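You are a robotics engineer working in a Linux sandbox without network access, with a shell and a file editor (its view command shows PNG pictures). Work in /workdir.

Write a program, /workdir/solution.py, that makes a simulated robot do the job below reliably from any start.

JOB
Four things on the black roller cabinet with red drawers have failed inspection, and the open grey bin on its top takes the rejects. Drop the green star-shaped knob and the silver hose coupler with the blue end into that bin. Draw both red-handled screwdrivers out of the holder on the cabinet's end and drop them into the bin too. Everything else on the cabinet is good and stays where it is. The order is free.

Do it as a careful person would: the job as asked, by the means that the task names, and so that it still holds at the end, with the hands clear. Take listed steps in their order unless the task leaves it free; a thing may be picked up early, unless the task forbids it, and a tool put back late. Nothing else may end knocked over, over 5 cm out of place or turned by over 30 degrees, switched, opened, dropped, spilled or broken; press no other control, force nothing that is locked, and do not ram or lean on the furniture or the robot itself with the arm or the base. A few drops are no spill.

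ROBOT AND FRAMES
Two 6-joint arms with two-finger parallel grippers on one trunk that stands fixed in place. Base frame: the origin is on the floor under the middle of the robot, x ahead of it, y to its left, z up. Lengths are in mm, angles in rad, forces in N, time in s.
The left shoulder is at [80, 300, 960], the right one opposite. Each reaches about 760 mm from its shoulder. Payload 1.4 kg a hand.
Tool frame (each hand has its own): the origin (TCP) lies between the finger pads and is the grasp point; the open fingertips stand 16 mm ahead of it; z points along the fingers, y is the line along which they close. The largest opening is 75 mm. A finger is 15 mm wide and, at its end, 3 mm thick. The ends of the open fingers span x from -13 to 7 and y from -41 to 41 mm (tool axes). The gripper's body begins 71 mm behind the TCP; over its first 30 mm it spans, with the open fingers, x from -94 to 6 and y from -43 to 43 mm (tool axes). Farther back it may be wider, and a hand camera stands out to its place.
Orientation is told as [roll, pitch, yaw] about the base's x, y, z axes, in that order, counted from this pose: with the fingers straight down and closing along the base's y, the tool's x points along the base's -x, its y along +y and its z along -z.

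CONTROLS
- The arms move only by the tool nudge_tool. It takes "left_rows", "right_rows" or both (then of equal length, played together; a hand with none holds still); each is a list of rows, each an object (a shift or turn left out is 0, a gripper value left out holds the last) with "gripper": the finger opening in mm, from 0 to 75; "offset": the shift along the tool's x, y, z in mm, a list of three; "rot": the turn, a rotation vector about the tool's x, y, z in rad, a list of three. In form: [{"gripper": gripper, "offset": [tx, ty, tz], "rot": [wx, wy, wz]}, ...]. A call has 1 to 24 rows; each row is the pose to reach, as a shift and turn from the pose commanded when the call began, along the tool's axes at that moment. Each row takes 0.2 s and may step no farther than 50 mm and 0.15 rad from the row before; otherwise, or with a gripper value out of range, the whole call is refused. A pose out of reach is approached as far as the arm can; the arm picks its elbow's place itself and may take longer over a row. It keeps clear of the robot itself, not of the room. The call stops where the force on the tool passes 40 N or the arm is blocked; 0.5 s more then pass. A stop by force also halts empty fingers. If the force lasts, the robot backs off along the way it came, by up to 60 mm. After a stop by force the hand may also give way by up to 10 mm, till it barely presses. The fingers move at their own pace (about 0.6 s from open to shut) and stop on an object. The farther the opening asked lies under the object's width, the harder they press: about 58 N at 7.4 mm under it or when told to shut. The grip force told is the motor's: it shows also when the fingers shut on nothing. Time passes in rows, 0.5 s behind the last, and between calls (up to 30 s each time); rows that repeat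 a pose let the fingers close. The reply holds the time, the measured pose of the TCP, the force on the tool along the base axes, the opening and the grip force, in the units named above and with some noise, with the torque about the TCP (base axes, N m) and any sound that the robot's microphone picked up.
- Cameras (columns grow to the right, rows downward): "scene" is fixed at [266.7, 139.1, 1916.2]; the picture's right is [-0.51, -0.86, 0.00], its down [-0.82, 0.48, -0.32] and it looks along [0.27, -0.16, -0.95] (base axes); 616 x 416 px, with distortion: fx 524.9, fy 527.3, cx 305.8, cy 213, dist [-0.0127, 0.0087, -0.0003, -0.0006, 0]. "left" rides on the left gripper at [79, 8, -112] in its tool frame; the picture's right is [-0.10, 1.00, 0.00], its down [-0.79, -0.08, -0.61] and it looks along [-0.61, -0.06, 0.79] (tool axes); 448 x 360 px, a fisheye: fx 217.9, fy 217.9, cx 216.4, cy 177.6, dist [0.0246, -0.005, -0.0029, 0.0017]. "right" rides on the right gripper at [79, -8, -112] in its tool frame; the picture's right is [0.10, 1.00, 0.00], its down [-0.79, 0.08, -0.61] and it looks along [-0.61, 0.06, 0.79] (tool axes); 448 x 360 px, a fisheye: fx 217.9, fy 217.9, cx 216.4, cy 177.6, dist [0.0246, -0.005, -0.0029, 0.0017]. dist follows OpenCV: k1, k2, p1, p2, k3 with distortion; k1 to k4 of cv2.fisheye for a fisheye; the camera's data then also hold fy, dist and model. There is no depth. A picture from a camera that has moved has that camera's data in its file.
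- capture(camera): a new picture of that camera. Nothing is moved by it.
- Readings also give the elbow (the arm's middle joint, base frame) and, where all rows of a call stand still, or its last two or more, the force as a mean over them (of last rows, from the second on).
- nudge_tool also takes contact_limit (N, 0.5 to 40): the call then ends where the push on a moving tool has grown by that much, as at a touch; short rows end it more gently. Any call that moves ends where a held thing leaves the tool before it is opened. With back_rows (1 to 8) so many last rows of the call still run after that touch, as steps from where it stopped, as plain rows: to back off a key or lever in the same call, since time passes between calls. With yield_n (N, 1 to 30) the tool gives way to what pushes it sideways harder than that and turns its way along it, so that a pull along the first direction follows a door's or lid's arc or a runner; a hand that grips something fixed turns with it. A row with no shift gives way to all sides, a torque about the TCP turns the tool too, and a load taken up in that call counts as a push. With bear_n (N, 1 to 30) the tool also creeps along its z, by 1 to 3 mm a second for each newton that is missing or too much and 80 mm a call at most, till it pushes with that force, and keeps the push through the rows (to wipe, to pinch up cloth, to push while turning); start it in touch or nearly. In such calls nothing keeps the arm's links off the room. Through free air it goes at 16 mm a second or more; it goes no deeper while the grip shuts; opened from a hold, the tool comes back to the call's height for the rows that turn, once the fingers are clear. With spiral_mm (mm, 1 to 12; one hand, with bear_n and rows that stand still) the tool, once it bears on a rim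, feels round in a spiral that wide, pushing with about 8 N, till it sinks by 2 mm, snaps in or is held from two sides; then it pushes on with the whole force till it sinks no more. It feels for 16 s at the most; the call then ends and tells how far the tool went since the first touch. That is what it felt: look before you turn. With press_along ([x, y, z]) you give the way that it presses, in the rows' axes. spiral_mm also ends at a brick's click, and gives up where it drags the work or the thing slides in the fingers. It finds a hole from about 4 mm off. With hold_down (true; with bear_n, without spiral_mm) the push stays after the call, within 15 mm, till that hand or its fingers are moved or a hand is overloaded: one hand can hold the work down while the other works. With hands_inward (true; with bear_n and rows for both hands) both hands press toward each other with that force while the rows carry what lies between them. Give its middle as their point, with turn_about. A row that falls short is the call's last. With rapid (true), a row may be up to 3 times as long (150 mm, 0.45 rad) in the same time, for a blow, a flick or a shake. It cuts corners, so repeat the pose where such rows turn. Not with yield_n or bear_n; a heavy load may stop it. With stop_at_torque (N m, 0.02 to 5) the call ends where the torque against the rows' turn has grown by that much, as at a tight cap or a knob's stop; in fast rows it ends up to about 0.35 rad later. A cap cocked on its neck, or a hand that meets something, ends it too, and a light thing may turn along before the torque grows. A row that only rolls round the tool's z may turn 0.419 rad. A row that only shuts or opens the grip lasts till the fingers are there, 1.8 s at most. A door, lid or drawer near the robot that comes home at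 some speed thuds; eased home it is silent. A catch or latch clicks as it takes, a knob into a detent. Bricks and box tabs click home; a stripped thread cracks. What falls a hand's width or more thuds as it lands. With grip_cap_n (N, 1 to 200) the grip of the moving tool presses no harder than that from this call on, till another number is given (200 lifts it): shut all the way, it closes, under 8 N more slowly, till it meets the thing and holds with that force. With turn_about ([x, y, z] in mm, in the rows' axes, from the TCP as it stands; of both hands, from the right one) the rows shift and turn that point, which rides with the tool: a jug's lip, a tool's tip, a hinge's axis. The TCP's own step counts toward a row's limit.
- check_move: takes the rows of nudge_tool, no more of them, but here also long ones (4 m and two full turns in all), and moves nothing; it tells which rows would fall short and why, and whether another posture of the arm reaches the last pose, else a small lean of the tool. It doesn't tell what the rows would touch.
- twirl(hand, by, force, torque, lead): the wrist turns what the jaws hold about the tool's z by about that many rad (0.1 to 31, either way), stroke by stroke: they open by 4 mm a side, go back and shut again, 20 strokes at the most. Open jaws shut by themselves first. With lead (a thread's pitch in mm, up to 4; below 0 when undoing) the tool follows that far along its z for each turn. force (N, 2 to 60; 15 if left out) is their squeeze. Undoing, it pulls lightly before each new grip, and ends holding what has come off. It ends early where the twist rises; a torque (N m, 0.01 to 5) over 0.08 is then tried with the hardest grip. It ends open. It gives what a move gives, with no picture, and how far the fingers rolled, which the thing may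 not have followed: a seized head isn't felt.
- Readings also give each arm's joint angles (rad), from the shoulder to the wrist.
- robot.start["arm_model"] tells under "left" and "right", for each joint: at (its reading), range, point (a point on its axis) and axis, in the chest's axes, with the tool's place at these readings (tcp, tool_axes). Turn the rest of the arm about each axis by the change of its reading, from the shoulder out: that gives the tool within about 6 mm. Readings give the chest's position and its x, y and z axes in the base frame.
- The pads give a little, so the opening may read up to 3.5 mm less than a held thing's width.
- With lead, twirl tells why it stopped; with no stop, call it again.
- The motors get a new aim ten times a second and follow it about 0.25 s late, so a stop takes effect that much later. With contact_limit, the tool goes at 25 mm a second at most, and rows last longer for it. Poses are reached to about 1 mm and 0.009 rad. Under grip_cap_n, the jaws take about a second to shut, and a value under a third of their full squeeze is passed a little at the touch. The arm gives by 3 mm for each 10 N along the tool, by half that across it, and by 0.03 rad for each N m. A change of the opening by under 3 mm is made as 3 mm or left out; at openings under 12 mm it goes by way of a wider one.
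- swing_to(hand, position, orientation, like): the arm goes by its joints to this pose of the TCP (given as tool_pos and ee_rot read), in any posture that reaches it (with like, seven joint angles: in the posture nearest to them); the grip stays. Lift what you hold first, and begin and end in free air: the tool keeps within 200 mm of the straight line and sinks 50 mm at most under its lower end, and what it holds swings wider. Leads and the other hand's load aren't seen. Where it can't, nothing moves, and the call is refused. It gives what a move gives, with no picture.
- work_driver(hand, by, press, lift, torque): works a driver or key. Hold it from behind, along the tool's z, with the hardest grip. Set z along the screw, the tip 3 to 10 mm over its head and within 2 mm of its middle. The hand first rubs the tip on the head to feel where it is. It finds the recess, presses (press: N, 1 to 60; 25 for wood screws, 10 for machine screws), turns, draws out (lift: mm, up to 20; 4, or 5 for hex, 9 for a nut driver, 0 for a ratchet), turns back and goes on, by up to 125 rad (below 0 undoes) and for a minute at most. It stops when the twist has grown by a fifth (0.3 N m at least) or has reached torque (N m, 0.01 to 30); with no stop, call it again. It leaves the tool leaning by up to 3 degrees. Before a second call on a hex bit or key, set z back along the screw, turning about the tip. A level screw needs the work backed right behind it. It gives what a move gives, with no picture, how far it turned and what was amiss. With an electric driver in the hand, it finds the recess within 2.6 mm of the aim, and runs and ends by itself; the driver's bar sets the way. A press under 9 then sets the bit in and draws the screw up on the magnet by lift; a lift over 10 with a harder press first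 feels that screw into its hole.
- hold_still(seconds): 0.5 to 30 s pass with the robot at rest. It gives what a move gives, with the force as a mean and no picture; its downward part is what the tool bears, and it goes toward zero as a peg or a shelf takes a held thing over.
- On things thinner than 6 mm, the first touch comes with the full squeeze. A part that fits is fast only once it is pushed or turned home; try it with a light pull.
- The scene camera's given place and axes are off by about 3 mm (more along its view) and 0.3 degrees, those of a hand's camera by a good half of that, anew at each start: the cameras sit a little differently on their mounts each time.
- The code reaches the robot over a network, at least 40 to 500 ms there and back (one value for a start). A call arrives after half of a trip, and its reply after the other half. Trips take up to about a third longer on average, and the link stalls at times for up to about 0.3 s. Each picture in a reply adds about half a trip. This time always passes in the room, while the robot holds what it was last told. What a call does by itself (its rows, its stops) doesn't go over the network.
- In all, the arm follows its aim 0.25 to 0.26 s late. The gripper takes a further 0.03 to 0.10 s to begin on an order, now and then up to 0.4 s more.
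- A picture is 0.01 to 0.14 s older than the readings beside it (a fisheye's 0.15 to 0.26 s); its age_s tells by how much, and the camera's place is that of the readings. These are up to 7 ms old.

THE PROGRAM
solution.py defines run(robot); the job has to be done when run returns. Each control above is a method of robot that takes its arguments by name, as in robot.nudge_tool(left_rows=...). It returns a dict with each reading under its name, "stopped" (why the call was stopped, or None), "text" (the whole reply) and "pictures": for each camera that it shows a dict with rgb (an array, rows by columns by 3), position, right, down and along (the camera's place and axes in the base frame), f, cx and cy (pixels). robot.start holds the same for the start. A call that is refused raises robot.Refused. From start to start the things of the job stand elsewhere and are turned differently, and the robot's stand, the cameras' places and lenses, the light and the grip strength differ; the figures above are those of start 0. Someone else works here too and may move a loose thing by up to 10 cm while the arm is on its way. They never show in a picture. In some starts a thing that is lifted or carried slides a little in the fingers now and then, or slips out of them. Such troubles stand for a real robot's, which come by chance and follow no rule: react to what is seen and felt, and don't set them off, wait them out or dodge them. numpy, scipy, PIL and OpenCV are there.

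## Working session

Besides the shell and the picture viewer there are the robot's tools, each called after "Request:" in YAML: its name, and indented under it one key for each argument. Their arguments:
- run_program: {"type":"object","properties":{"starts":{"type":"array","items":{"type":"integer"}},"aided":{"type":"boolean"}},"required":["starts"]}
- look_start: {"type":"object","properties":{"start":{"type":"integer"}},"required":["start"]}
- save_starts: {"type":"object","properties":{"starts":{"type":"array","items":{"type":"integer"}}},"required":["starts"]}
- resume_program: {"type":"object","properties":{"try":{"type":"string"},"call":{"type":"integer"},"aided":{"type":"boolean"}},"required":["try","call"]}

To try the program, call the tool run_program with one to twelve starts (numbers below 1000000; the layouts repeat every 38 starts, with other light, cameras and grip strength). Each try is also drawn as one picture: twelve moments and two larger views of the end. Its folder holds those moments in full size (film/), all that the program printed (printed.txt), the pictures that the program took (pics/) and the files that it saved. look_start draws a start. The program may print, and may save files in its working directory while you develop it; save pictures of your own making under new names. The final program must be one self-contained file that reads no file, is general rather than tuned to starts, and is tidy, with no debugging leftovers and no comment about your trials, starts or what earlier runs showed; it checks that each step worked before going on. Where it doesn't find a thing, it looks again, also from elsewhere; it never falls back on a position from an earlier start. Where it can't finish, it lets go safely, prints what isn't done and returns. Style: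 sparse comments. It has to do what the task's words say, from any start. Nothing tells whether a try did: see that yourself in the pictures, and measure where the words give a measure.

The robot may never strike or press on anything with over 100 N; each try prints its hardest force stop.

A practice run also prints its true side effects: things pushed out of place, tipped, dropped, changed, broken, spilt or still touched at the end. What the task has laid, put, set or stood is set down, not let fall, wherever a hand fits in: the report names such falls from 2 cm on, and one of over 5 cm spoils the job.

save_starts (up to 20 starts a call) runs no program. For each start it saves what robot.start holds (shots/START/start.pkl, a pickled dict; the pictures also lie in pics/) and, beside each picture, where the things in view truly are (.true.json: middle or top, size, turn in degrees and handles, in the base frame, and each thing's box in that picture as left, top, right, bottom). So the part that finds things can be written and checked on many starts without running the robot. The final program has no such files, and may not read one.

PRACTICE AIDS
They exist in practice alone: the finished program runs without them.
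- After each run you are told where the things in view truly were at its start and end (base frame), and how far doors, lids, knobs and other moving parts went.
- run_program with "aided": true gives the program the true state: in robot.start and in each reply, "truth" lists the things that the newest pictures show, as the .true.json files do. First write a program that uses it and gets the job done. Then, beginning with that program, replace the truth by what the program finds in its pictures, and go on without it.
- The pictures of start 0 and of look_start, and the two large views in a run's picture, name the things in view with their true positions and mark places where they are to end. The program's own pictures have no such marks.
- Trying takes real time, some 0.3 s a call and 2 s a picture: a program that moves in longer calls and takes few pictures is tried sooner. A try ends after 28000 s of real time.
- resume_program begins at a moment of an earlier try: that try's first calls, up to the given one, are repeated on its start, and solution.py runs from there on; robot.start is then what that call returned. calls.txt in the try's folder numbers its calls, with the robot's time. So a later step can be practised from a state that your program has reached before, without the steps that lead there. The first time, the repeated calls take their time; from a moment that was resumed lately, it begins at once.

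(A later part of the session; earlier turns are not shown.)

```bash
cd /workdir/dev && cat p1.py p2.py
```

```text
"""Drop the star knob, the hose coupler and both screwdrivers into the grey bin.

Lengths are in mm, angles in rad, places in the robot's base frame.
"""
from dataclasses import dataclass, field, replace
from itertools import product

import cv2
import numpy as np
from scipy.optimize import least_squares, minimize
from scipy.spatial.transform import Rotation

# ---------------------------------------------------------------- geometry

UP = np.array([0.0, 0.0, 1.0])


def turn(axis, angle):
    """Rotation matrices about coordinate axis 0, 1 or 2."""
    angle = np.asarray(angle, float)
    i, j = (axis + 1) % 3, (axis + 2) % 3
    m = np.zeros(angle.shape + (3, 3))
    m[..., axis, axis] = 1
    m[..., i, i] = m[..., j, j] = np.cos(angle)
    m[..., j, i] = np.sin(angle)
    m[..., i, j] = -m[..., j, i]
    return m


def unit(v):
    v = np.asarray(v, float)
    return v / np.maximum(np.linalg.norm(v, axis=-1, keepdims=True), 1e-9)


def apply(rot, v):
    return np.einsum("...ij,...j->...i", rot, v)


def inverse(rot):
    return np.swapaxes(rot, -1, -2)


def angle_between(a, b):
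    return np.arccos(np.clip((np.sum(a * b, (-1, -2)) - 1) / 2, -1, 1))


def frame_along(z):
    """Frames whose z axis is the given direction."""
    z = unit(z)
    return turn(2, np.arctan2(z[..., 1], z[..., 0])) @ turn(1, np.arccos(np.clip(z[..., 2], -1, 1)))


def grid(*axes):
    return [g.ravel() for g in np.meshgrid(*axes, indexing="ij")]


# ---------------------------------------------------------------- the robot

HANDS = ("left", "right")
BASE = {"left": np.array([60.0, 300.0, 960.0]), "right": np.array([60.0, -300.0, 960.0])}
SHOULDER, UPPER_ARM, FOREARM, FOREARM_BEND, WRIST = 20.0, 264.0, 252.2, 0.2404, 74.1
WRIST_TO_TCP = np.array([44.0, 0.0, 166.2])
JOINT_MIN = np.array([-2.0, -1.2, 0.6, -1.536, -1.42, -2.059])
JOINT_MAX = np.array([2.0, 2.0, 2.9, 1.536, 1.42, 2.059])
FINGERS_DOWN = np.diag([-1.0, 1.0, -1.0])
CAMERA = np.array([79.0, 0.0, -112.0])
FULL_OPEN = 75.0
# Rows of z, lowest x and thickness of a finger; its straight edge lies at x = 6.
FINGER = np.array([[16, -8, 3], [8, -15, 6], [0, -22, 9], [-12, -34, 13], [-25, -48, 18],
                   [-38, -66, 23], [-50, -96, 29], [-68, -96, 29]], float)


def other(hand):
    return HANDS[hand == "left"]


def forward(hand, q):
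    """TCP, tool axes and the arm's (shoulder, elbow, wrist, tool root, wrist motor side)."""
    swing = turn(2, q[..., 0])

    def link(angle):
        return apply(swing, np.stack([np.sin(angle), 0 * angle, np.cos(angle)], -1))

    pitch = q[..., 1] + q[..., 2] + q[..., 3]
    shoulder = BASE[hand] + SHOULDER * swing[..., 0]
    elbow = shoulder + UPPER_ARM * link(q[..., 1])
    wrist = elbow + FOREARM * link(q[..., 1] + q[..., 2] - FOREARM_BEND)
    root = wrist + WRIST * link(pitch)
    rot = swing @ turn(1, pitch) @ turn(0, q[..., 4]) @ turn(2, q[..., 5])
    return root + rot @ WRIST_TO_TCP, rot, (shoulder, elbow, wrist, root, link(pitch - np.pi / 2))


def joint_room(q):
    return np.minimum(q - JOINT_MIN, JOINT_MAX - q).min(-1)


def solve(hand, pos, rot):
    """Joint angles for tool poses; a pose out of reach has negative joint_room."""
    root = pos - rot @ WRIST_TO_TCP - BASE[hand]
    swing = np.arctan2(root[..., 1], root[..., 0])
    m = turn(2, -swing) @ rot
    pitch = (np.arctan2(m[..., 0, 2], m[..., 2, 2]) + 1) % (2 * np.pi) - 1
    out = np.hypot(root[..., 0], root[..., 1]) - SHOULDER - WRIST * np.sin(pitch)
    up = root[..., 2] - WRIST * np.cos(pitch)
    stretch = (out ** 2 + up ** 2 - UPPER_ARM ** 2 - FOREARM ** 2) / (2 * UPPER_ARM * FOREARM)
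    bend = np.arccos(np.clip(stretch, -1, 0.98))
    lean = np.arctan2(out, up) - np.arctan2(FOREARM * np.sin(bend), UPPER_ARM + FOREARM * np.cos(bend))
    elbow = bend + FOREARM_BEND
    return np.stack([swing, lean, elbow, pitch - lean - elbow, -np.arcsin(np.clip(m[..., 1, 2], -1, 1)),
                     np.arctan2(m[..., 1, 0], m[..., 1, 1])], -1)


def hand_balls(opening, fine=True):
    """Balls (x, y, z, radius) in the tool frame that outline the hand."""
    balls = []
    for side in (-1, 1):
        for z, low, thick in FINGER if fine else FINGER[[0, 2, 4, 6]]:
            count = int((6 - low) / (12 if fine else 30)) + 2
            for k, x in enumerate(np.linspace(low, 6, count)):
                if fine:
                    balls.append((x, side * (opening / 2 + thick), z, 0))
                    if k in (0, count - 1) or z > -30:
                        balls.append((x, side * opening / 2, z, 0))
                else:
                    balls.append((x, side * (opening + thick) / 2, z, thick / 2))
    step = 5 if fine else 3
    for x, y in zip(*grid(np.linspace(-84, -4, step), np.linspace(-36, 36, step))):
        balls.append((x, y, -80, 15))
    balls += [(-44, 0, z, 36) for z in (-108, -140, -170)]
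    balls += [(x, 0, -122, 14) for x in (5, 25, 45, 65)] + [(87, 0, -121, 28)]
    return np.array(balls, float)


def hand_pieces(opening):
    """Convex pieces, in the tool frame, that hide the view of the hand's own camera."""
    finger = np.array([(x, opening / 2 + y, z) for z, low, thick in FINGER for x in (low, 7) for y in (-2, thick + 2)])
    return [finger, finger * [1, -1, 1], np.stack(grid((-96, 8), (-60, 0, 60), (-66, -100)), -1)]


def arm_balls(hand, q, balls):
    """Centres and radii, in the base frame, of the given tool-frame balls and of the arm's links."""
    pos, rot, (shoulder, elbow, wrist, root, motor) = forward(hand, q)
    links = [root + 60 * motor, wrist + 15 * motor, elbow, (shoulder + elbow) / 2]
    links += [wrist + f * (elbow - wrist) for f in (0.25, 0.5, 0.75)]
    centres = np.concatenate([balls[:, :3] @ inverse(rot) + pos[..., None, :], np.stack(links, -2)], -2)
    return centres, np.r_[balls[:, 3], 48, 52, 60, 50, 48, 52, 56]


# ---------------------------------------------------------------- the things

TRAY_Z, RIM_Z = 900.0, 930.0
# Cabinet frame: x from the middle of the holder's end along the top, y across it.
CABINET_LENGTH, CABINET_HALF, END_RIM, SIDE_RIM = 752.0, 237.0, 26.0, 33.0
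POCKET_OUT, POCKET_STEP, SEATED_Z = 18.0, 35.0, 985.0
RACK_X, RACK_TOP = 550.0, 1080.0
# Bin frame: x across, y from the low front to the back.
BIN_X, BIN_Y, BIN_WALL, BIN_LIP, BIN_SLOPE_Y = 75.0, 115.0, 3.0, 4.0, -68.0
BIN_FLOOR, BIN_FRONT, BIN_TOP = TRAY_Z + 3, TRAY_Z + 50, TRAY_Z + 100
KNOB_POINTS, KNOB_TIP, KNOB_VALLEY, KNOB_HALF = 7, 28.0, 17.0, 10.0
# Rows of place along the axis and radius. A screwdriver's origin is its handle's thickest part.
HANDLE = np.array([[-75, 11], [-50, 11], [-15, 15], [0, 15.5], [15, 15], [29, 11]], float)
DRIVER_TIP, DRIVER_CAP, CAP_RADIUS = -185.0, 35.0, 8.5
COUPLER_HALF, COUPLER_RADIUS, COUPLER_BLUE = 32.0, 17.5, 18.0
WANTED = {"screwdriver": 2, "coupler": 1, "knob": 1}
WIDTH = {"screwdriver": 31.0, "coupler": 34.0, "knob": 52.0}
HEAP = {"screwdriver": 31.0, "coupler": 60.0, "knob": 31.0}
# The area of a thing's colour, seen from above.
FACE = {"screwdriver": 2700.0, "coupler": 1000.0, "knob": 1500.0}


@dataclass(eq=False)
class Thing:
    kind: str
    pos: np.ndarray
    rot: np.ndarray

    @property
    def axis(self):
        return self.rot[:, 2]

    @property
    def width(self):
        """Between the fingers, of a thing that is given in the tool frame."""
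        low, high, _ = self.cylinders()[0]
        return high - low if abs(self.axis[1]) > 0.7 else WIDTH[self.kind]

    def at(self, points):
        return np.asarray(points, float) @ self.rot.T + self.pos

    def local(self, points):
        return (points - self.pos) @ self.rot

    def moved(self, pos, rot):
        """The same thing, given in a frame that has this pose."""
        return replace(self, pos=rot @ self.pos + pos, rot=rot @ self.rot)

    def seen_from(self, pos, rot):
        return self.moved(-rot.T @ pos, rot.T)

    def nudged(self, twist):
        """The same thing, shifted and turned about its origin."""
        return replace(self, pos=self.pos + twist[:3], rot=cv2.Rodrigues(np.array(twist[3:], float))[0] @ self.rot)

    def cylinders(self):
        """Rows of lower end, upper end and radius."""
        return {"knob": [(-KNOB_HALF, KNOB_HALF, KNOB_TIP)],
                "coupler": [(-COUPLER_HALF, COUPLER_HALF, COUPLER_RADIUS)],
                "screwdriver": [(HANDLE[0, 0], DRIVER_CAP, 15.5), (DRIVER_TIP, HANDLE[0, 0], 4)]}[self.kind]

    def balls(self):
        if self.kind == "knob":
            a = np.arange(KNOB_POINTS) * 2 * np.pi / KNOB_POINTS
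            rows = np.c_[19 * np.cos(a), 19 * np.sin(a), 0 * a, 0 * a + 11]
        elif self.kind == "coupler":
            rows = np.array([(0, 0, z, 19.0) for z in (-16, 0, 16)])
        else:
            handle = [(24, 12), (8, 15.5), (-10, 15.5), (-30, 13.5), (-50, 12), (-66, 12)]
            shaft = [(z, 4) for z in np.linspace(-86, DRIVER_TIP + 3, 9)]
            rows = np.array([(0, 0, z, radius) for z, radius in handle + shaft])
        return np.c_[self.at(rows[:, :3]), rows[:, 3]]


def on_tray(kind, x, y, yaw):
    return Thing(kind, np.array([x, y, 0.0]), turn(2, yaw))


def box_distance(x, y, z, box):
    x0, x1, y0, y1, top = box
    dx, dy, dz = np.maximum(x0 - x, x - x1), np.maximum(y0 - y, y - y1), z - top
    inside = np.minimum(np.maximum(np.maximum(dx, dy), dz), 0)
    return np.sqrt(np.maximum(dx, 0) ** 2 + np.maximum(dy, 0) ** 2 + np.maximum(dz, 0) ** 2) + inside


@dataclass
class World:
    """What the hands have to keep clear of."""
    cabinet: Thing = None
    bin: Thing = None
    holder_y: float = 0.0
    things: list = field(default_factory=list)
    clutter: list = field(default_factory=list)
    bin_level: float = BIN_FLOOR
    idle_arm: tuple = None
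    floor_slack: float = 0.0

    def boxes(self):
        """Pairs of a frame and the boxes (x0, x1, y0, y1, top) that stand in it."""
        half, length = CABINET_HALF, CABINET_LENGTH
        yield on_tray("robot", 0, 0, 0), [(-200, 125, -430, 430, 900)]
        if self.cabinet:
            yield self.cabinet, [
                (0, length, -half, half, TRAY_Z - self.floor_slack), (0, END_RIM, -half, half, RIM_Z),
                (0, length, -half, SIDE_RIM - half, RIM_Z), (0, length, half - SIDE_RIM, half, RIM_Z),
                (0, length, -half - 50, half + 50, TRAY_Z - 50), (RACK_X, length, -half, half, RACK_TOP),
                (-40, 0, self.holder_y - 39, self.holder_y + 39, RIM_Z)] + self.clutter
        if self.bin:
            x, y, wall = BIN_X, BIN_Y, BIN_WALL
            yield self.bin, [
                (-x - 5, wall - x, 18 - y, y, BIN_TOP), (x - wall, x + 5, 18 - y, y, BIN_TOP),
                (-x, wall - x, -y, y, BIN_FRONT + 20), (x - wall, x, -y, y, BIN_FRONT + 20),
                (-x, x, y - wall, y, BIN_TOP), (-x, x, -y, wall - y, BIN_FRONT), (-x, x, -y, y, self.bin_level)]

    def distance(self, points):
        shape = points.shape[:-1]
        points = np.ascontiguousarray(points.reshape(-1, 3).T, np.float32)

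        def within(frame):
            return frame.rot.T.astype(np.float32) @ (points - frame.pos.astype(np.float32)[:, None])

        d = np.full(points.shape[1], 1000, np.float32)
        for frame, boxes in self.boxes():
            local = within(frame)
            for box in boxes:
                np.minimum(d, box_distance(*local, np.float32(box)), out=d)
        for thing in self.things:
            x, y, z = within(thing)
            off = np.sqrt(x * x + y * y)
            for low, high, radius in thing.cylinders():
                a, b = off - radius, np.maximum(low - z, z - high)
                gap = np.sqrt(np.maximum(a, 0) ** 2 + np.maximum(b, 0) ** 2) + np.minimum(np.maximum(a, b), 0)
                np.minimum(d, gap, out=d)
        if self.idle_arm:
            pos, rot, (shoulder, elbow, wrist, root, _) = forward(*self.idle_arm)
            for a, b, radius in ((shoulder - 80 * UP, shoulder, 75), (shoulder, elbow, 65), (elbow, wrist, 70),
                                 (root, pos + rot @ [-35, 0, -55], 95), (root, pos + rot @ CAMERA, 45)):
                x, y, z = within(Thing("link", a, frame_along(b - a)))
                z = z - np.clip(z, 0, float(np.linalg.norm(b - a)))
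                np.minimum(d, np.sqrt(x * x + y * y + z * z) - radius, out=d)
        return d.reshape(shape)

    def clearance(self, hand, q, balls):
        centres, radii = arm_balls(hand, q, balls)
        return (self.distance(centres) - radii).min(-1)

    def without(self, thing):
        return replace(self, things=[t for t in self.things if t is not thing])

    def in_holder(self, thing):
        x, y, _ = self.cabinet.local(thing.pos)
        return thing.kind == "screwdriver" and thing.axis[2] > 0.9 and x < 10 and abs(y - self.holder_y) < 50

    def off_tray(self, points):
        """How far points lie outside the tray, seen from above (negative inside)."""
        x, y, _ = np.moveaxis(self.cabinet.local(points), -1, 0)
        return np.maximum(np.maximum(END_RIM - x, x - CABINET_LENGTH), np.abs(y) - CABINET_HALF + SIDE_RIM)

    def off_bin(self, points):
        x, y, _ = np.moveaxis(self.bin.local(points), -1, 0)
        return np.maximum(np.abs(x) - BIN_X, np.abs(y) - BIN_Y) + BIN_WALL


# ---------------------------------------------------------------- planning

JOINT_ROOM = 0.08
DRAW_OUT = 156.0
LOOKING_OPEN = 16.0


@dataclass
class Reach:
    """A tool pose with the straight way into it, the straight way out and the opening on the way."""
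    hand: str
    pos: np.ndarray
    rot: np.ndarray
    entry: np.ndarray
    exit: np.ndarray
    opening: float
    score: float


def line_joints(hand, pos, rot, offset, count):
    steps = np.linspace(0, 1, count)[:, None]
    return solve(hand, pos[..., None, :] + steps * offset[..., None, :], rot[..., None, :, :])


def best_first(bound, exact, wanted, batch=60, batches=25):
    """Indices and scores of the best candidates, given an upper bound on each costly exact score."""
    order = np.argsort(-bound)
    order = order[np.isfinite(bound[order])][:batch * batches]
    found = []
    for start in range(0, len(order), batch):
        chunk = order[start:start + batch]
        if len(found) >= wanted and found[wanted - 1][1] >= bound[chunk[0]]:
            break
        found += [pair for pair in zip(chunk, exact(chunk)) if np.isfinite(pair[1])]
        found.sort(key=lambda pair: -pair[1])
    return found[:wanted]


def tightness(gap, least, ample):
    """A cost that is zero for an ample gap and infinite below the least one."""
    return np.where(gap < least, np.inf, (np.maximum(ample - gap, 0) / (ample - least)) ** 2)


def grasp_poses(world, thing, endwise):
    """Poses that close across the thing's axis, or endwise along it, each with its pitch and a cost of its own."""
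    spins, pitches, shallows = np.radians(np.arange(0, 360, 6)), np.radians(np.arange(-42, 180, 6)), (0, 6)
    body = thing.rot if thing.kind == "screwdriver" or thing.axis[2] > -0.5 else thing.rot @ turn(0, np.pi)
    upright = body[2, 2] > 0.7
    if endwise:
        pitches = (-np.pi / 2, np.pi / 2)
    elif thing.kind == "knob":
        spins, pitches = np.arange(2 * KNOB_POINTS) * np.pi / KNOB_POINTS, np.radians(np.arange(45, 126, 5))
        shallows = (0,)
    elif thing.kind == "coupler" and upright:
        shallows = (0, 6, 12)
    spin, pitch, shallow = grid(spins, pitches, shallows)
    rot = body @ turn(2, spin + np.pi / 2) @ (turn(0, pitch) if endwise else turn(1, np.pi / 2 + pitch))
    if thing.kind == "knob":
        pos = thing.pos - rot @ [-1, 0, 9]
    elif thing.kind == "coupler" and upright:
        pos = thing.pos - rot @ [-3, 0, 0] + (10 + shallow[:, None]) * UP
    else:
        pos = thing.pos - rot @ [-4, 0, -2] - shallow[:, None] * rot[:, :, 2]
    cost = 0.8 * shallow
    if world.in_holder(thing):
        return pos, rot, pitch, np.where((pitch > 0.1) & (pitch < 2.2), cost, np.inf)
    tips = np.array([(x, y, 16) for x in (-8, 6) for y in (-38, 38)]) @ inverse(rot) + pos[:, None]
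    raised = np.maximum(TRAY_Z + 3.5 - tips[..., 2].min(1), 0)
    cost = cost + 0.8 * raised + 25 * (1 + rot[:, 2, 2]) + 60 * rot[:, 2, 1] ** 2
    sound = (rot[:, 2, 2] < -0.4) & (np.abs(rot[:, 2, 1]) < 0.45) & (raised + shallow < 12.5)
    return pos + raised[:, None] * UP, rot, pitch, np.where(sound, cost, np.inf)


def plan_grasps(world, hand, thing, endwise, least):
    """The best grasp for each pitch, best first."""
    pos, rot, pitch, cost = grasp_poses(world, thing, endwise)
    holder, width = world.in_holder(thing), thing.seen_from(pos[0], rot[0]).width
    opening = min(width + (24 if holder else 30), FULL_OPEN)
    if holder:
        entry, exit_ = -65 * rot[:, :, 2], np.tile(DRAW_OUT * UP, (len(pos), 1))
    else:
        upward = UP - rot[:, 2, 1:2] * rot[:, :, 1]
        entry, exit_ = 65 * unit(2 * upward - rot[:, :, 2]), 75 * unit(2 * UP - rot[:, :, 2])
    q_in, q_out = line_joints(hand, pos, rot, entry, 7), line_joints(hand, pos, rot, exit_, 5)
    room = np.minimum(joint_room(q_in).min(1), joint_room(q_out).min(1))
    bound = -cost - 8 * tightness(room, JOINT_ROOM, 0.25)
    near = replace(world, floor_slack=12)
    rest = near.without(thing)
    target = World(things=[thing])
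    wide, shut = hand_balls(opening), hand_balls(width)

    def exact(i):
        gap = np.minimum(rest.clearance(hand, q_in[i], wide).min(1), rest.clearance(hand, q_out[i], shut).min(1))
        gap = np.minimum(gap, target.clearance(hand, q_in[i], wide).min(1) + 5)
        return bound[i] - 30 * tightness(gap, least, 15)

    grasps = []
    for value in np.unique(pitch[np.isfinite(bound)]):
        for i, score in best_first(np.where(pitch == value, bound, -np.inf), exact, 1, batch=12):
            grasps.append(Reach(hand, pos[i], rot[i], entry[i], exit_[i], opening, score))
    return sorted(grasps, key=lambda g: -g.score)


def driver_drops(world, held):
    """Tool poses that hold a screwdriver over a diagonal of the bin, its tip toward a corner."""
    sx, sy, slant, slope, rise, spin = grid((-1, 1), (-1, 1), np.radians([26, 30]), np.radians(np.arange(0, 61, 6)),
                                            (0, 15, 30, 50, 75), np.radians(np.arange(0, 360, 10)))
    flat = np.stack([-sx * np.sin(slant), -sy * np.cos(slant), 0 * sx], -1) @ world.bin.rot.T
    axis = flat * np.cos(slope)[:, None] + np.sin(slope)[:, None] * UP
    tip = world.bin.at(np.stack([sx * (BIN_X - 21), sy * (BIN_Y - 20), BIN_FLOOR + 18 + rise], -1))
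    # The tip slides ahead as the handle falls, and needs room for that.
    centre = tip - DRIVER_TIP * axis + np.maximum(160 * (1 - np.cos(slope)) - 12, 0)[:, None] * flat
    rot = frame_along(axis) @ turn(2, spin) @ held.rot.T
    fall = centre[:, 2] - 30 * axis[:, 2] - BIN_FLOOR - 15
    # A finger under the handle would steer its fall.
    cost = 0.3 * fall + 0.15 * rise + 25 * rot[:, 2, 1] ** 4 + 3 * (sy > 0) + 25 * np.maximum(slope - 0.6, 0)
    return centre - rot @ held.pos, rot, cost


def small_drops(world, hand, held):
    """Tool poses that hold a small thing low in the bin, away from its low front."""
    x, y, rise, tilt, heading, roll = grid(
        (-34, 0, 34), (-50, -10, 30, 70), (0, 12, 25, 40, 60, 80),
        np.radians([0, 15, 30, 45, 60]), np.radians([-40, 0, 40]), np.radians(np.arange(-100, 101, 25)))
    centre = world.bin.at(np.stack([x, y, 0 * x], -1))
    outward = np.arctan2(centre[:, 1] - BASE[hand][1], centre[:, 0] - BASE[hand][0])
    rot = turn(2, outward + heading) @ turn(1, np.pi - tilt) @ turn(2, roll + heading)
    balls = held.balls()
    below = (rot[:, 2] @ (balls[:, :3] - held.pos).T - balls[:, 3]).min(1)
    centre[:, 2] = world.bin_level + 9 - below + rise
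    cost = 0.4 * rise + 0.04 * (70 - y) + 0.04 * np.abs(x) + 25 * rot[:, 2, 1] ** 2 + 4 * tilt
    return centre - rot @ held.pos, rot, cost


def plan_drops(world, hand, held, least=6.0):
    """The best way, if there is any, to let go of a thing (given in the tool frame) inside the bin."""
    driver = held.kind == "screwdriver"
    pos, rot, cost = driver_drops(world, held) if driver else small_drops(world, hand, held)
    keep = joint_room(solve(hand, pos, rot)) > JOINT_ROOM
    pos, rot, cost = (np.repeat(a[keep], 2, 0) for a in (pos, rot, cost))
    opening = min(held.width + (24 if driver else 18), FULL_OPEN)
    wide, load = hand_balls(opening), held.balls()
    outline = np.r_[hand_balls(opening, fine=False), load]
    lowest = (pos[:, 2:] + rot[:, 2] @ outline[:, :3].T - outline[:, 3]).min(1)
    way = unit(UP - (np.arange(len(pos)) % 2)[:, None] * rot[:, :, 2])
    entry = way * (np.maximum(BIN_TOP + 25 - lowest, 30) / way[:, 2])[:, None]
    q = line_joints(hand, pos, rot, entry, 6)
    bound = -cost - 8 * tightness(joint_room(q).min(1), JOINT_ROOM, 0.25)
    empty = replace(world, bin_level=BIN_FLOOR)

    def exact(i):
        score = np.full(len(i), -np.inf)
        fits = world.clearance(hand, q[i, 0], wide) >= least
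        i = i[fits]
        gap = np.minimum(world.clearance(hand, q[i], wide), empty.clearance(hand, q[i], load) + 3).min(1)
        score[fits] = bound[i] - 25 * tightness(gap, least, 18)
        return score

    return [Reach(hand, pos[i], rot[i], entry[i], entry[i], opening, score)
            for i, score in best_first(bound, exact, 1, batches=60)]


def plan_transfers(world, thing, least=4.0):
    """Grasps of either hand that leave a good way to let go in the bin, best first."""
    ranked, driver = [], thing.kind == "screwdriver"
    for hand, endwise in product(HANDS, (False,) if driver or abs(thing.axis[2]) > 0.45 else (False, True)):
        for grasp in plan_grasps(world, hand, thing, endwise, least)[:12 if driver else 2]:
            drops = plan_drops(world.without(thing), hand, thing.seen_from(grasp.pos, grasp.rot))
            if drops:
                ranked.append((grasp.score + drops[0].score, grasp, drops[0]))
    return sorted(ranked, key=lambda entry: -entry[0])


def plan_path(world, hand, start, goal, opening, held=None):
    """A smooth, clear path of joint angles, or None. A held thing is kept over the tray where it can be."""
    load = held.balls() if held else np.zeros((0, 4))
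    coarse, fine = np.r_[hand_balls(opening, fine=False), load], np.r_[hand_balls(opening), load]
    least = min(12.0, world.clearance(hand, np.array([start, goal]), fine).min() - 2)
    rng = np.random.default_rng(0)

    def paths(bends, count):
        t = np.linspace(0, 1, count)[:, None]
        return start + t * (goal - start) + np.sin(np.pi * t * [1, 2, 3]) @ bends

    def cost(q):
        centres, radii = arm_balls(hand, q, coarse)
        gap = (world.distance(centres) - radii).min(-1)
        lowest = (centres[..., 2] - radii).min(-1)
        pos, rot, _ = forward(hand, q)
        step = np.linalg.norm(np.diff(pos, axis=1), axis=-1) + 150 * np.linalg.norm(np.diff(q, axis=1), axis=-1)
        price = 1 + (np.maximum(40 - gap, 0) / 12) ** 2 + np.maximum(BIN_TOP + 25 - lowest, 0) / 40
        if held:
            carried = pos + rot @ held.pos
            price += np.maximum(world.off_tray(carried) + 50, 0) / 12 + np.maximum(lowest - BIN_TOP - 60, 0) / 80
        price += np.maximum(least + 4 - gap, 0) * 20 + np.maximum(0.05 - joint_room(q), 0) * 400
        return ((price[:, 1:] + price[:, :-1]) / 2 * (step + step.mean(1, keepdims=True)) / 2).sum(1)

    for width in (1.0, 1.0, 2.0, 3.0):
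        best, mean = np.zeros((3, 6)), np.zeros((3, 6))
        spread = width * np.outer([1, 0.5, 0.25], [0.15, 0.2, 0.2, 0.25, 0.25, 0.25])
        for _ in range(9):
            bends = np.concatenate([[best, mean], mean + spread * rng.standard_normal((90, 3, 6))])
            elite = bends[np.argsort(cost(paths(bends, 24)))[:12]]
            best, mean, spread = elite[0], elite.mean(0), 0.3 * spread + 0.7 * elite.std(0)
        q = paths(best, 120)
        in_range = joint_room(q).min() >= min(0, joint_room(start) - 0.02)
        if in_range and world.clearance(hand, q, fine).min() >= least:
            return q
    return None


def plan_views(world, hand, points, distance, lean, start):
    """Joint angles from which the hand's camera sees the points past its fingers, best first.

    lean is the wished direction from the points to the camera.
    """
    heading, height, scale, off, roll = grid(np.radians(np.arange(0, 360, 20)), np.radians([30, 42, 54, 66, 78, 89]),
                                             (0.85, 1, 1.2, 1.5), (0.25, 0.4), np.radians(np.arange(0, 360, 20)))
    back = np.stack([np.cos(heading) * np.cos(height), np.sin(heading) * np.cos(height), np.sin(height)], -1)
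    rot = frame_along(-back) @ turn(2, roll) @ turn(1, off)
    eye = np.mean(points, 0) + (distance * scale)[:, None] * back
    q = solve(hand, eye - rot @ CAMERA, rot)
    x, y, z = np.moveaxis((points - eye[:, None]) @ rot, -1, 0)
    down, aside = np.arctan2(-x, z), np.abs(y) / np.hypot(x, z)
    hidden = (down < 0) | (aside > 1) | (down > 0.45 + 0.8 * np.maximum(aside - 0.15, 0))
    bound = (-20 * np.arccos(np.clip(back @ unit(lean), -1, 1)) - 15 * np.abs(scale - 1) - 25 * hidden.mean(1)
             - 3 * np.linalg.norm(q - start, axis=-1) - 3 * tightness(joint_room(q), JOINT_ROOM, 0.25))
    balls = hand_balls(FULL_OPEN, fine=False)

    def exact(i):
        centres, radii = arm_balls(hand, q[i], balls)
        gap = np.minimum(world.distance(centres), centres[..., 2] - BIN_TOP) - radii
        return bound[i] - 8 * tightness(gap.min(-1), 30, 55)

    return [q[i] for i, _ in best_first(bound, exact, 3)]
```

View /workdir/view/a.png

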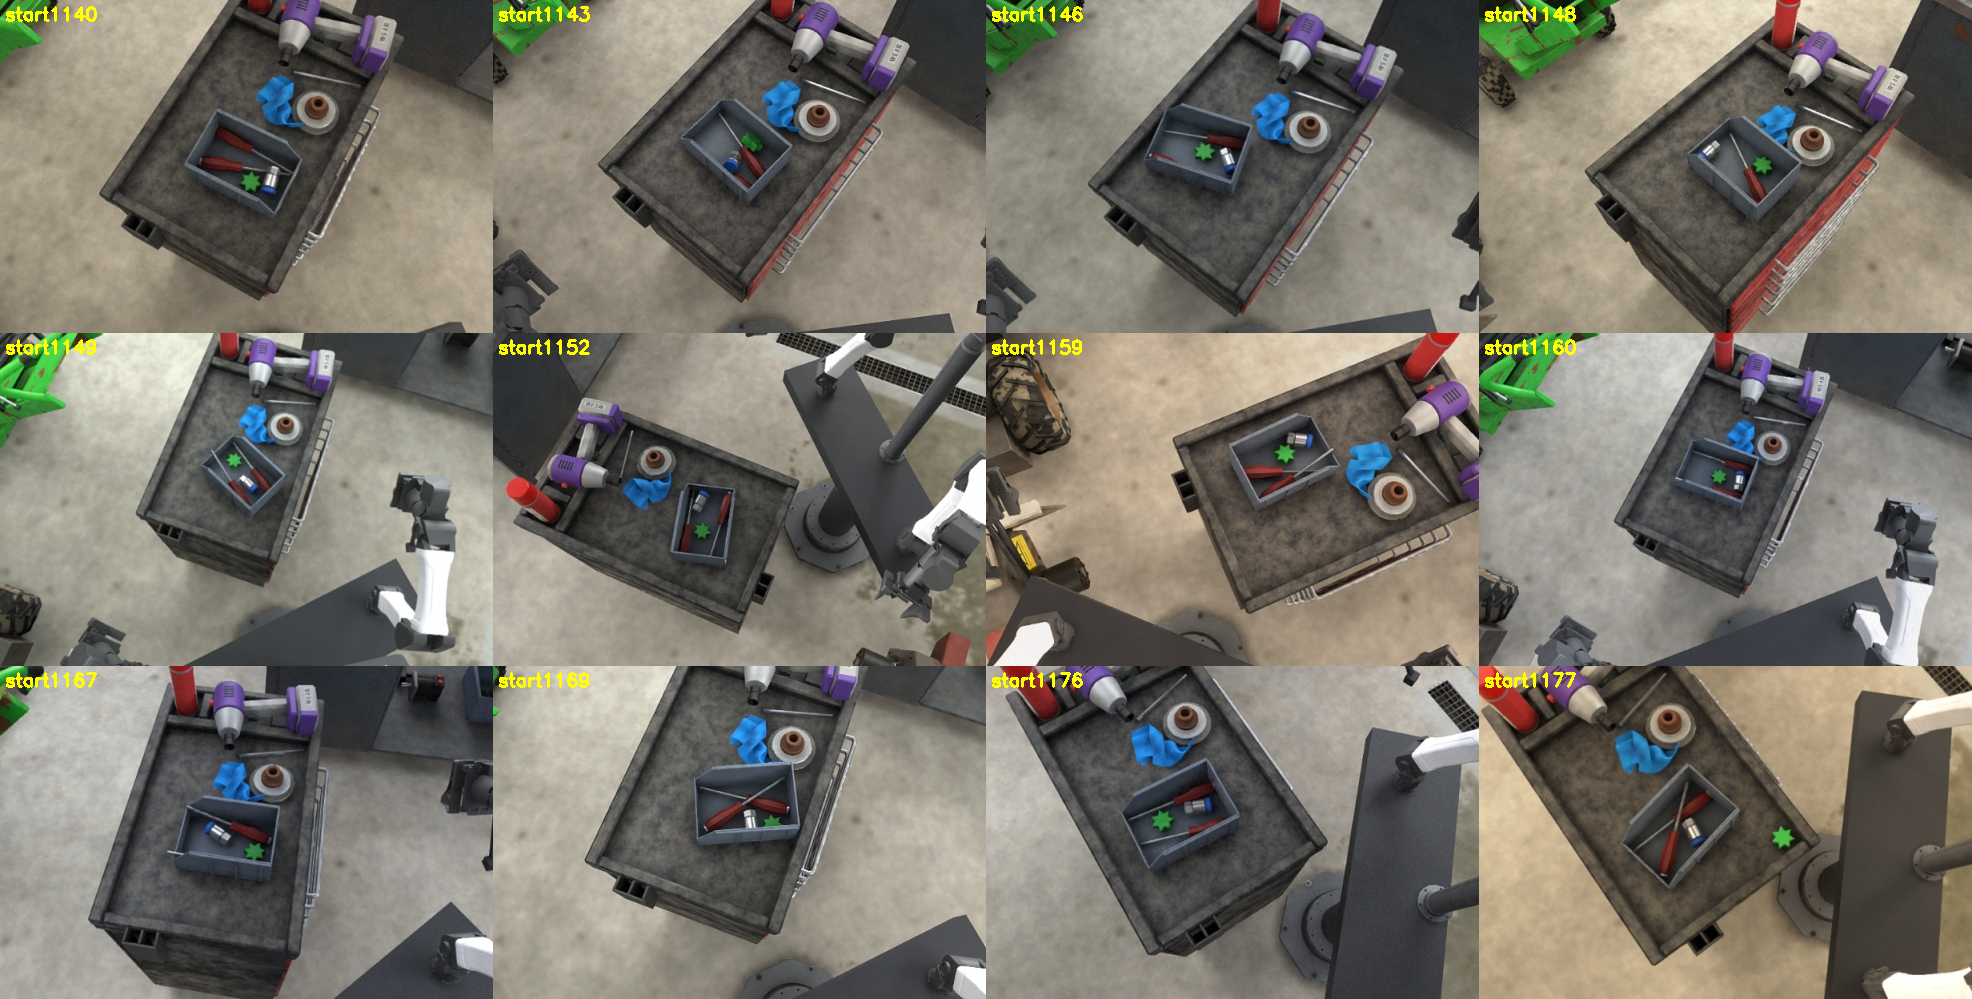

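```bash
cd /workdir/dev && cat p4.py p5.py
```

```text
# ---------------------------------------------------------------- moving

class Calibration:
    """The errors in what an arm reads, as its camera's sightings of known places reveal them."""
    # Joint offsets, a shift of the whole arm, and the shift and turn of the camera on its mount.
    SPREAD = np.r_[0.015, 0.015, 0.02, 0.03, 0.03, 0.035, 5, 5, 2, [1.5] * 3, [0.003] * 3]

    def __init__(self, hand):
        self.hand, self.errors, self.sightings = hand, np.zeros(15), []

    def actual(self, pos, rot):
        pos, rot, _ = forward(self.hand, solve(self.hand, pos, rot) + self.errors[:6])
        return pos + self.errors[6:9], rot

    def nominal(self, pos, rot):
        q = solve(self.hand, pos - self.errors[6:9], rot) - self.errors[:6]
        q[..., 3:] = np.clip(q[..., 3:], JOINT_MIN[3:], JOINT_MAX[3:])
        return forward(self.hand, q)[:2]

    def camera(self, pos, rot, eye):
        """For a tool pose as read: the camera's place, and the turn that takes its rays from tool to base axes."""
        pos, rot = self.actual(pos, rot)
        return pos + apply(rot, eye + self.errors[9:12]), rot @ Rotation.from_rotvec(self.errors[12:]).as_matrix()

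    def learn(self, sightings):
        """A sighting is the tool pose as read, the camera's place and ray in it, the place seen and its doubt."""
        if not sightings:
            return
        self.sightings += sightings
        pos, rot, eye, ray, place, doubt = map(np.array, zip(*self.sightings))

        def misses(scaled, tolerance):
            self.errors = scaled * self.SPREAD
            origin, turning = self.camera(pos, rot, eye)
            miss = np.cross(place - origin, apply(turning, ray)) / doubt[:, None]
            # A thing may have been moved, so a large miss counts for little.
            size = np.sum(miss ** 2, 1, keepdims=True) / tolerance ** 2 + 1e-9
            return np.r_[(miss * np.sqrt(np.log1p(size) / size)).ravel(), scaled]

        scaled = np.zeros(15)
        for tolerance in (10, 3):
            scaled = least_squares(misses, scaled, args=(tolerance,)).x
        self.errors = scaled * self.SPREAD


class Rig:
    """The robot's controls and cameras, with poses in the base frame as the fixed camera sees it."""

    def __init__(self, robot):
        self.robot = robot
        self.readings = dict(robot.start)
        self.calibration = {hand: Calibration(hand) for hand in HANDS}
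        self.aim = {hand: self.reading(hand) for hand in HANDS}

    def reading(self, hand):
        rot = Rotation.from_euler("xyz", self.readings[hand + "_ee_rot"]).as_matrix() @ FINGERS_DOWN
        return np.array(self.readings[hand + "_tool_pos"], float), rot

    def pose(self, hand):
        return self.calibration[hand].actual(*self.reading(hand))

    def miss(self, hand, pos):
        return np.linalg.norm(self.pose(hand)[0] - pos)

    def joints(self, hand):
        return solve(hand, *self.pose(hand))

    def opening(self, hand):
        return self.readings[hand + "_opening"]

    def holds(self, hand):
        return self.readings[hand + "_finger_force"] > 8 and self.opening(hand) > 4

    def capture(self, camera):
        reply = self.robot.capture(camera=camera)
        self.readings.update(reply)
        return View(reply["pictures"][camera])

    def scene(self):
        view = self.capture("scene")
        cube = np.stack(grid(*[(-1, 1)] * 3), -1)
        for hand in HANDS:
            centres, radii = arm_balls(hand, self.joints(hand), hand_balls(self.opening(hand), fine=False))
            view.block(centres[:, None] + (0.8 * radii + 10)[:, None, None] * cube)
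        return view

    def look(self, hand, marks=()):
        """A view from the hand's camera. The marks that show in it calibrate the arm."""
        view, calibration = self.capture(hand), self.calibration[hand]
        pos, rot = self.reading(hand)
        view.block(piece @ rot.T + pos for piece in hand_pieces(self.opening(hand)))
        eye, axes = (view.pos - pos) @ rot, view.axes @ rot

        def mount():
            view.pos, turning = calibration.camera(pos, rot, eye)
            view.axes = axes @ turning.T
            return turning

        turning, sightings = mount(), []
        for mark in marks:
            shift, quality = sight(view, mark)
            corners = coloured_corners(mark)
            if quality > 0.65 and view.exposes(corners + shift).mean() > 0.75:
                ray = unit(corners.mean(0) + shift - view.pos) @ turning
                sightings.append((pos, rot, eye, ray, corners.mean(0), 3.0 if mark.kind == "bin" else 1.5))
        calibration.learn(sightings)
        mount()
        return view

    def send(self, hand, poses, opening=None, **options):
        """Play poses, as the arm reads them, as the rows of one call; True if it ran to its end."""
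        pos0, rot0 = self.aim[hand]
        rows = [{"offset": ((pos - pos0) @ rot0).tolist(),
                 "rot": Rotation.from_matrix(rot0.T @ rot).as_rotvec().tolist()} for pos, rot in poses]
        if opening is not None:
            rows[0]["gripper"] = float(opening)
        try:
            reply = self.robot.nudge_tool(**{hand + "_rows": rows}, **options)
        except self.robot.Refused as refusal:
            print(f"A move was refused: {refusal}")
            return False
        self.readings.update(reply)
        (pos, rot), (aim_pos, aim_rot) = self.reading(hand), poses[-1]
        lag = max(np.linalg.norm(pos - aim_pos), 250 * angle_between(rot, aim_rot))
        ended = reply["stopped"] or lag > (15 if "out of reach" in reply["text"] else 40)
        self.aim[hand] = (pos, rot) if ended else (aim_pos, aim_rot)
        return not ended

    def glide(self, hand, pos, rot, step, opening=None, **options):
        """From the present aim straight to the first of densely given poses and along them, by about step mm a row."""
        aim_pos, aim_rot = self.aim[hand]
        t = np.linspace(0, 1, 300, endpoint=False)[:, None]
        turning = Rotation.from_rotvec(t * Rotation.from_matrix(rot[0] @ aim_rot.T).as_rotvec()).as_matrix()
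        pos, rot = np.r_[aim_pos + t * (pos[0] - aim_pos), pos], np.r_[turning @ aim_rot, rot]
        shifts, turns = np.linalg.norm(np.diff(pos, axis=0), axis=1), angle_between(rot[1:], rot[:-1])
        effort = np.r_[0, np.cumsum(np.maximum(shifts / step, turns / 0.11) + 1e-6)]
        calls = int(effort[-1] / 21) + 1
        share = effort[-1] / calls
        count = int(np.ceil(share)) + (2 if share > 2 else 0)
        pace = np.minimum(np.minimum(np.arange(count), np.arange(count)[::-1]) + 1, 3)
        for call in range(calls):
            marks = np.interp(share * (call + np.cumsum(pace) / pace.sum()), effort, np.arange(len(pos)))
            if not self.send(hand, [(pos[i], rot[i]) for i in np.rint(marks).astype(int)], opening, **options):
                return False
        return True

    def follow(self, hand, path, opening=None):
        """Go along a path of joint angles."""
        t = np.linspace(0, len(path) - 1, 1500)
        pos, rot, _ = forward(hand, np.stack([np.interp(t, np.arange(len(path)), column) for column in path.T], -1))
        return self.glide(hand, *self.calibration[hand].nominal(pos, rot), 34, opening)

    def line(self, hand, pos, rot, step, exact=True, **options):
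        """Go straight to a pose; if exact, making up for what the arm now lags behind its aim."""
        pos, rot = self.calibration[hand].nominal(pos, rot)
        if exact:
            (now_pos, now_rot), (aim_pos, aim_rot) = self.reading(hand), self.aim[hand]
            pos, rot = pos + aim_pos - now_pos, rot @ now_rot.T @ aim_rot
        return self.glide(hand, pos[None], rot[None], step, **options)

    def settle(self, hand, pos, rot, **options):
        """Make up for a larger miss only: the joints stick, so small corrections overshoot."""
        for tolerance in (3.5, 6, 7):
            near = self.miss(hand, pos) < tolerance and angle_between(self.pose(hand)[1], rot) < tolerance / 115
            if near or not self.line(hand, pos, rot, 6, **options):
                return

    def grip(self, hand, opening):
        self.send(hand, [self.aim[hand]] * 4, opening)


# ---------------------------------------------------------------- the job

PARK = {"left": np.array([0.55, -0.45, 1.75, 1.0, 0, 0]), "right": np.array([-0.55, -0.45, 1.75, 1.0, 0, 0])}
ROUNDS = 16
TOUCH = 25


class Job:
    def __init__(self, robot):
        self.rig, self.world = Rig(robot), World()
        self.released, self.binned = dict.fromkeys(WANTED, 0), dict.fromkeys(WANTED, 0)
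        self.failures = []

    def around(self, hand):
        return replace(self.world, idle_arm=(other(hand), self.rig.joints(other(hand))))

    def travel(self, hand, goal, opening=None, held=None):
        widest = max(opening or 0, self.rig.opening(hand))
        path = plan_path(self.around(hand), hand, self.rig.joints(hand), goal, widest, held)
        return path is not None and self.rig.follow(hand, path, opening)

    def park(self):
        for hand in sorted(HANDS, key=lambda h: -np.abs(self.rig.joints(h) - PARK[h]).max()):
            for _ in range(3):
                if np.abs(self.rig.joints(hand) - PARK[hand]).max() < 0.15 or self.travel(hand, PARK[hand]):
                    break
                pos, rot = self.rig.pose(hand)
                self.rig.line(hand, pos + 40 * unit(UP - rot[:, 2]), rot, 8, contact_limit=TOUCH)

    def rise(self):
        """Take the hands from their start, beside the cabinet, out of the fixed camera's way."""
        for hand in HANDS:
            pos, rot = self.rig.pose(hand)
            if self.rig.line(hand, pos + 90 * UP, rot, 25):
                self.rig.follow(hand, np.linspace(self.rig.joints(hand), PARK[hand], 50))

    def view_from(self, hand, points, distance, lean, roll=None):
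        start = self.rig.joints(hand)
        if roll is not None:
            start[5] = roll
        for goal in plan_views(self.around(hand), hand, np.array(points, float), distance, lean, start):
            if self.travel(hand, goal, LOOKING_OPEN):
                return self.rig.look(hand, landmarks(self.world) if self.world.bin else ())
        return None

    def views(self):
        """The fixed camera's view, then, for as long as more are asked for, each hand's from several places."""
        yield self.rig.scene()
        if self.world.cabinet:
            quarters = (110, 110), (110, -110), (300, -110), (300, 110)
            places = self.world.cabinet.at([(x, y, RIM_Z) for x, y in quarters])
        else:
            places = [(520, y, RIM_Z) for y in (200, 0, -200)]
        for hand in HANDS:
            for place in places:
                if view := self.view_from(hand, [place], 330, UP):
                    yield view
            self.park()
        yield self.rig.scene()

    def locate_cabinet(self):
        found = next(filter(None, map(find_cabinet, self.views())), None)
        if found:
            self.world.cabinet, self.world.holder_y = found
        self.park()
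        return found is not None

    def survey(self):
        """Find the bin, count what is in it and find what is not; False if the bin is nowhere."""
        world, found_bin = self.world, None
        loose = {kind: [] for kind in WANTED}
        for view in self.views():
            found_bin = found_bin or find_bin(view, world)
            if not found_bin:
                continue
            world.bin = found_bin
            for kind in WANTED:
                if len(loose[kind]) + self.binned[kind] < WANTED[kind]:
                    things, seen = find_loose(view, world, kind)
                    loose[kind] = max(loose[kind], things, key=len)
                    # One thing may hide another, so those let go in the bin count once their colour shows there.
                    seen = seen and max(seen, self.released[kind])
                    self.binned[kind] = min(max(seen, self.binned[kind]), WANTED[kind] - len(loose[kind]))
            world.things = sum(loose.values(), [])
            if len(world.things) + sum(self.binned.values()) >= sum(WANTED.values()):
                break
        world.bin_level = BIN_FLOOR + max([0] + [HEAP[kind] for kind in WANTED if self.released[kind]])
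        self.park()
        return found_bin is not None

    def calibrate(self):
        points = [coloured_corners(mark).mean(0) for mark in landmarks(self.world)]
        for hand in HANDS:
            homeward = unit((BASE[hand] - np.mean(points, 0)) * [1, 1, 0])
            for lean, roll in ((UP + 0.8 * homeward, 0), (UP, 2.5), (UP, -2.5)):
                self.view_from(hand, points, 350, lean, roll)
            self.park()

    def inspect(self, thing):
        """Measure from close by how a thing lies."""
        hand = min(HANDS, key=lambda h: np.linalg.norm(thing.pos - BASE[h]))
        place = coloured_corners(thing).mean(0)
        homeward = unit((BASE[hand] - place) * [1, 1, 0])
        leans = [UP] + [UP + turn(2, angle) @ homeward for angle in (1.5, -1.5)]
        views = [view for lean in leans if (view := self.view_from(hand, [place], 230, lean))]
        self.park()
        rest = self.world.without(thing).things
        views = [view for view in views if sight(view, thing)[1] > 0.1]
        if views:
            self.world.things = rest + [fit_any_pose(views, thing, rest)]

    def choose(self):
        """The next thing and its grasp. The long screwdrivers go first, while the bin is empty."""
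        for least in (4, 0, -4):
            options = []
            for thing in self.world.things:
                tried = [old for kind, old in self.failures if kind == thing.kind]
                urgency = 100 * (thing.kind == "screwdriver") - 15 * len(tried)
                for score, grasp, _ in plan_transfers(self.world, thing, least):
                    again = sum(np.linalg.norm(old.pos - grasp.pos) < 15 and angle_between(old.rot, grasp.rot) < 0.4
                                for old in tried)
                    options.append((urgency + score - 10 * again, thing, grasp))
            if options:
                return max(options, key=lambda option: option[0])[1:]
        return None

    def close_in(self, reach, pos):
        """Feel along a reach's way in; True if the hand got there, or all but."""
        rig, hand = self.rig, reach.hand
        for goal, step in ((pos + 0.35 * reach.entry, 10), (pos, 5)):
            free = rig.line(hand, goal, reach.rot, step, contact_limit=TOUCH)
            if not free or (rig.pose(hand)[0] - goal) @ unit(reach.entry) > 16:
                break
        else:
            rig.settle(hand, pos, reach.rot, contact_limit=TOUCH)
        return rig.miss(hand, pos) < 9

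    def pick(self, thing, grasp):
        """Grip and lift a thing. Gives the thing in the tool frame, or None with the hand empty."""
        rig, hand, held = self.rig, grasp.hand, thing.seen_from(grasp.pos, grasp.rot)
        if not self.travel(hand, solve(hand, grasp.pos + grasp.entry, grasp.rot), grasp.opening):
            return None
        shift, quality = sight(rig.look(hand, landmarks(self.world)), outline(self.world, thing))
        doubted = sum(np.linalg.norm(old.pos - grasp.pos) < 15 for _, old in self.failures) >= 2
        if quality > 0.22 and np.linalg.norm(shift) < 15:
            pos = grasp.pos + (shift @ grasp.rot[:, 1]) * grasp.rot[:, 1]
        elif doubted:
            pos = grasp.pos
        else:
            print(f"The {thing.kind} is not where it was.")
            return None
        rig.settle(hand, pos + grasp.entry, grasp.rot)
        if self.close_in(grasp, pos):
            rig.grip(hand, 0)
            if rig.holds(hand) and abs(rig.opening(hand) / held.width - 1) < 0.25:
                lifted = rig.line(hand, pos + grasp.exit, grasp.rot, 16)
                if lifted and rig.miss(hand, pos + grasp.exit) > 7:
                    lifted = rig.line(hand, pos + grasp.exit, grasp.rot, 10)
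                if not rig.holds(hand):
                    print(f"The {thing.kind} slipped out while it was lifted.")
                    return None
                if lifted:
                    return held
                self.put_back(grasp, pos)
                return None
            rig.grip(hand, grasp.opening)
        print(f"The {thing.kind} could not be gripped.")
        rig.line(hand, pos + grasp.entry, grasp.rot, 10, contact_limit=TOUCH)
        return None

    def put_back(self, grasp, pos):
        self.rig.line(grasp.hand, pos, grasp.rot, 8, contact_limit=TOUCH)
        self.rig.grip(grasp.hand, grasp.opening)
        self.rig.line(grasp.hand, pos + grasp.entry, grasp.rot, 10, contact_limit=TOUCH)

    def deliver(self, held, grasp):
        """Let go of the held thing in the bin, or else where it came from; True for the bin."""
        rig, hand = self.rig, grasp.hand
        for least in (6, 6, 6, 2, -2):
            for drop in plan_drops(self.around(hand), hand, held, least):
                over_bin = solve(hand, drop.pos + drop.entry, drop.rot)
                if self.travel(hand, over_bin, held=held) and self.release(held, drop):
                    return True
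                if not rig.holds(hand):
                    print(f"The {held.kind} slipped out while it was carried.")
                    return False
        print(f"There is no way into the bin with the {held.kind}.")
        self.travel(hand, solve(hand, grasp.pos + grasp.exit, grasp.rot), held=held)
        self.put_back(grasp, grasp.pos)
        return False

    def release(self, held, drop):
        """From over the bin: lower the held thing, let go and come up again."""
        rig, hand, last = self.rig, drop.hand, self.world.bin
        self.world.bin = track_bin(rig.scene(), last)
        if self.world.bin is not last or not rig.holds(hand):
            return False
        arrived = self.close_in(drop, drop.pos)
        inside = self.world.off_bin(held.moved(*rig.pose(hand)).balls()[:, :3]).max() < 0
        done = (arrived or inside and rig.miss(hand, drop.pos) < 25) and rig.holds(hand)
        if done:
            rig.grip(hand, drop.opening)
            self.released[held.kind] += 1
        else:
            self.world.bin_level += 15
        rig.line(hand, drop.pos + drop.exit, drop.rot, 12, exact=False)
        return done

    def work(self):
        self.rise()
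        if not (self.locate_cabinet() and self.survey()):
            print("The cabinet with its bin was not found.")
            return
        self.world.clutter = find_clutter(self.rig.scene(), self.world)
        self.calibrate()
        for _ in range(ROUNDS):
            if not self.survey() or not self.world.things:
                return
            troubled = {kind for kind, _ in self.failures}
            for thing in list(self.world.things):
                if not self.world.in_holder(thing) and (thing.axis[2] < 0.95 or thing.kind in troubled):
                    self.inspect(thing)
            if not (choice := self.choose()):
                print("What is left is out of the hands' reach.")
                return
            thing, grasp = choice
            held = self.pick(thing, grasp)
            if held:
                self.world = self.world.without(thing)
            if not (held and self.deliver(held, grasp)):
                self.failures.append((thing.kind, grasp))
            self.park()
        self.survey()

    def report(self):
        for kind, count in WANTED.items():
            outside = any(thing.kind == kind for thing in self.world.things)
            if self.binned[kind] == count:
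                print(f"In the bin: {count} {kind}.")
            elif self.released[kind] >= count and not outside:
                print(f"Let go in the bin and not found outside it, but not seen there either: {count} {kind}.")
            else:
                print(f"Not done: {count - self.binned[kind]} {kind} not in the bin.")


def run(robot):
    job = Job(robot)
    job.work()
    job.report()
```

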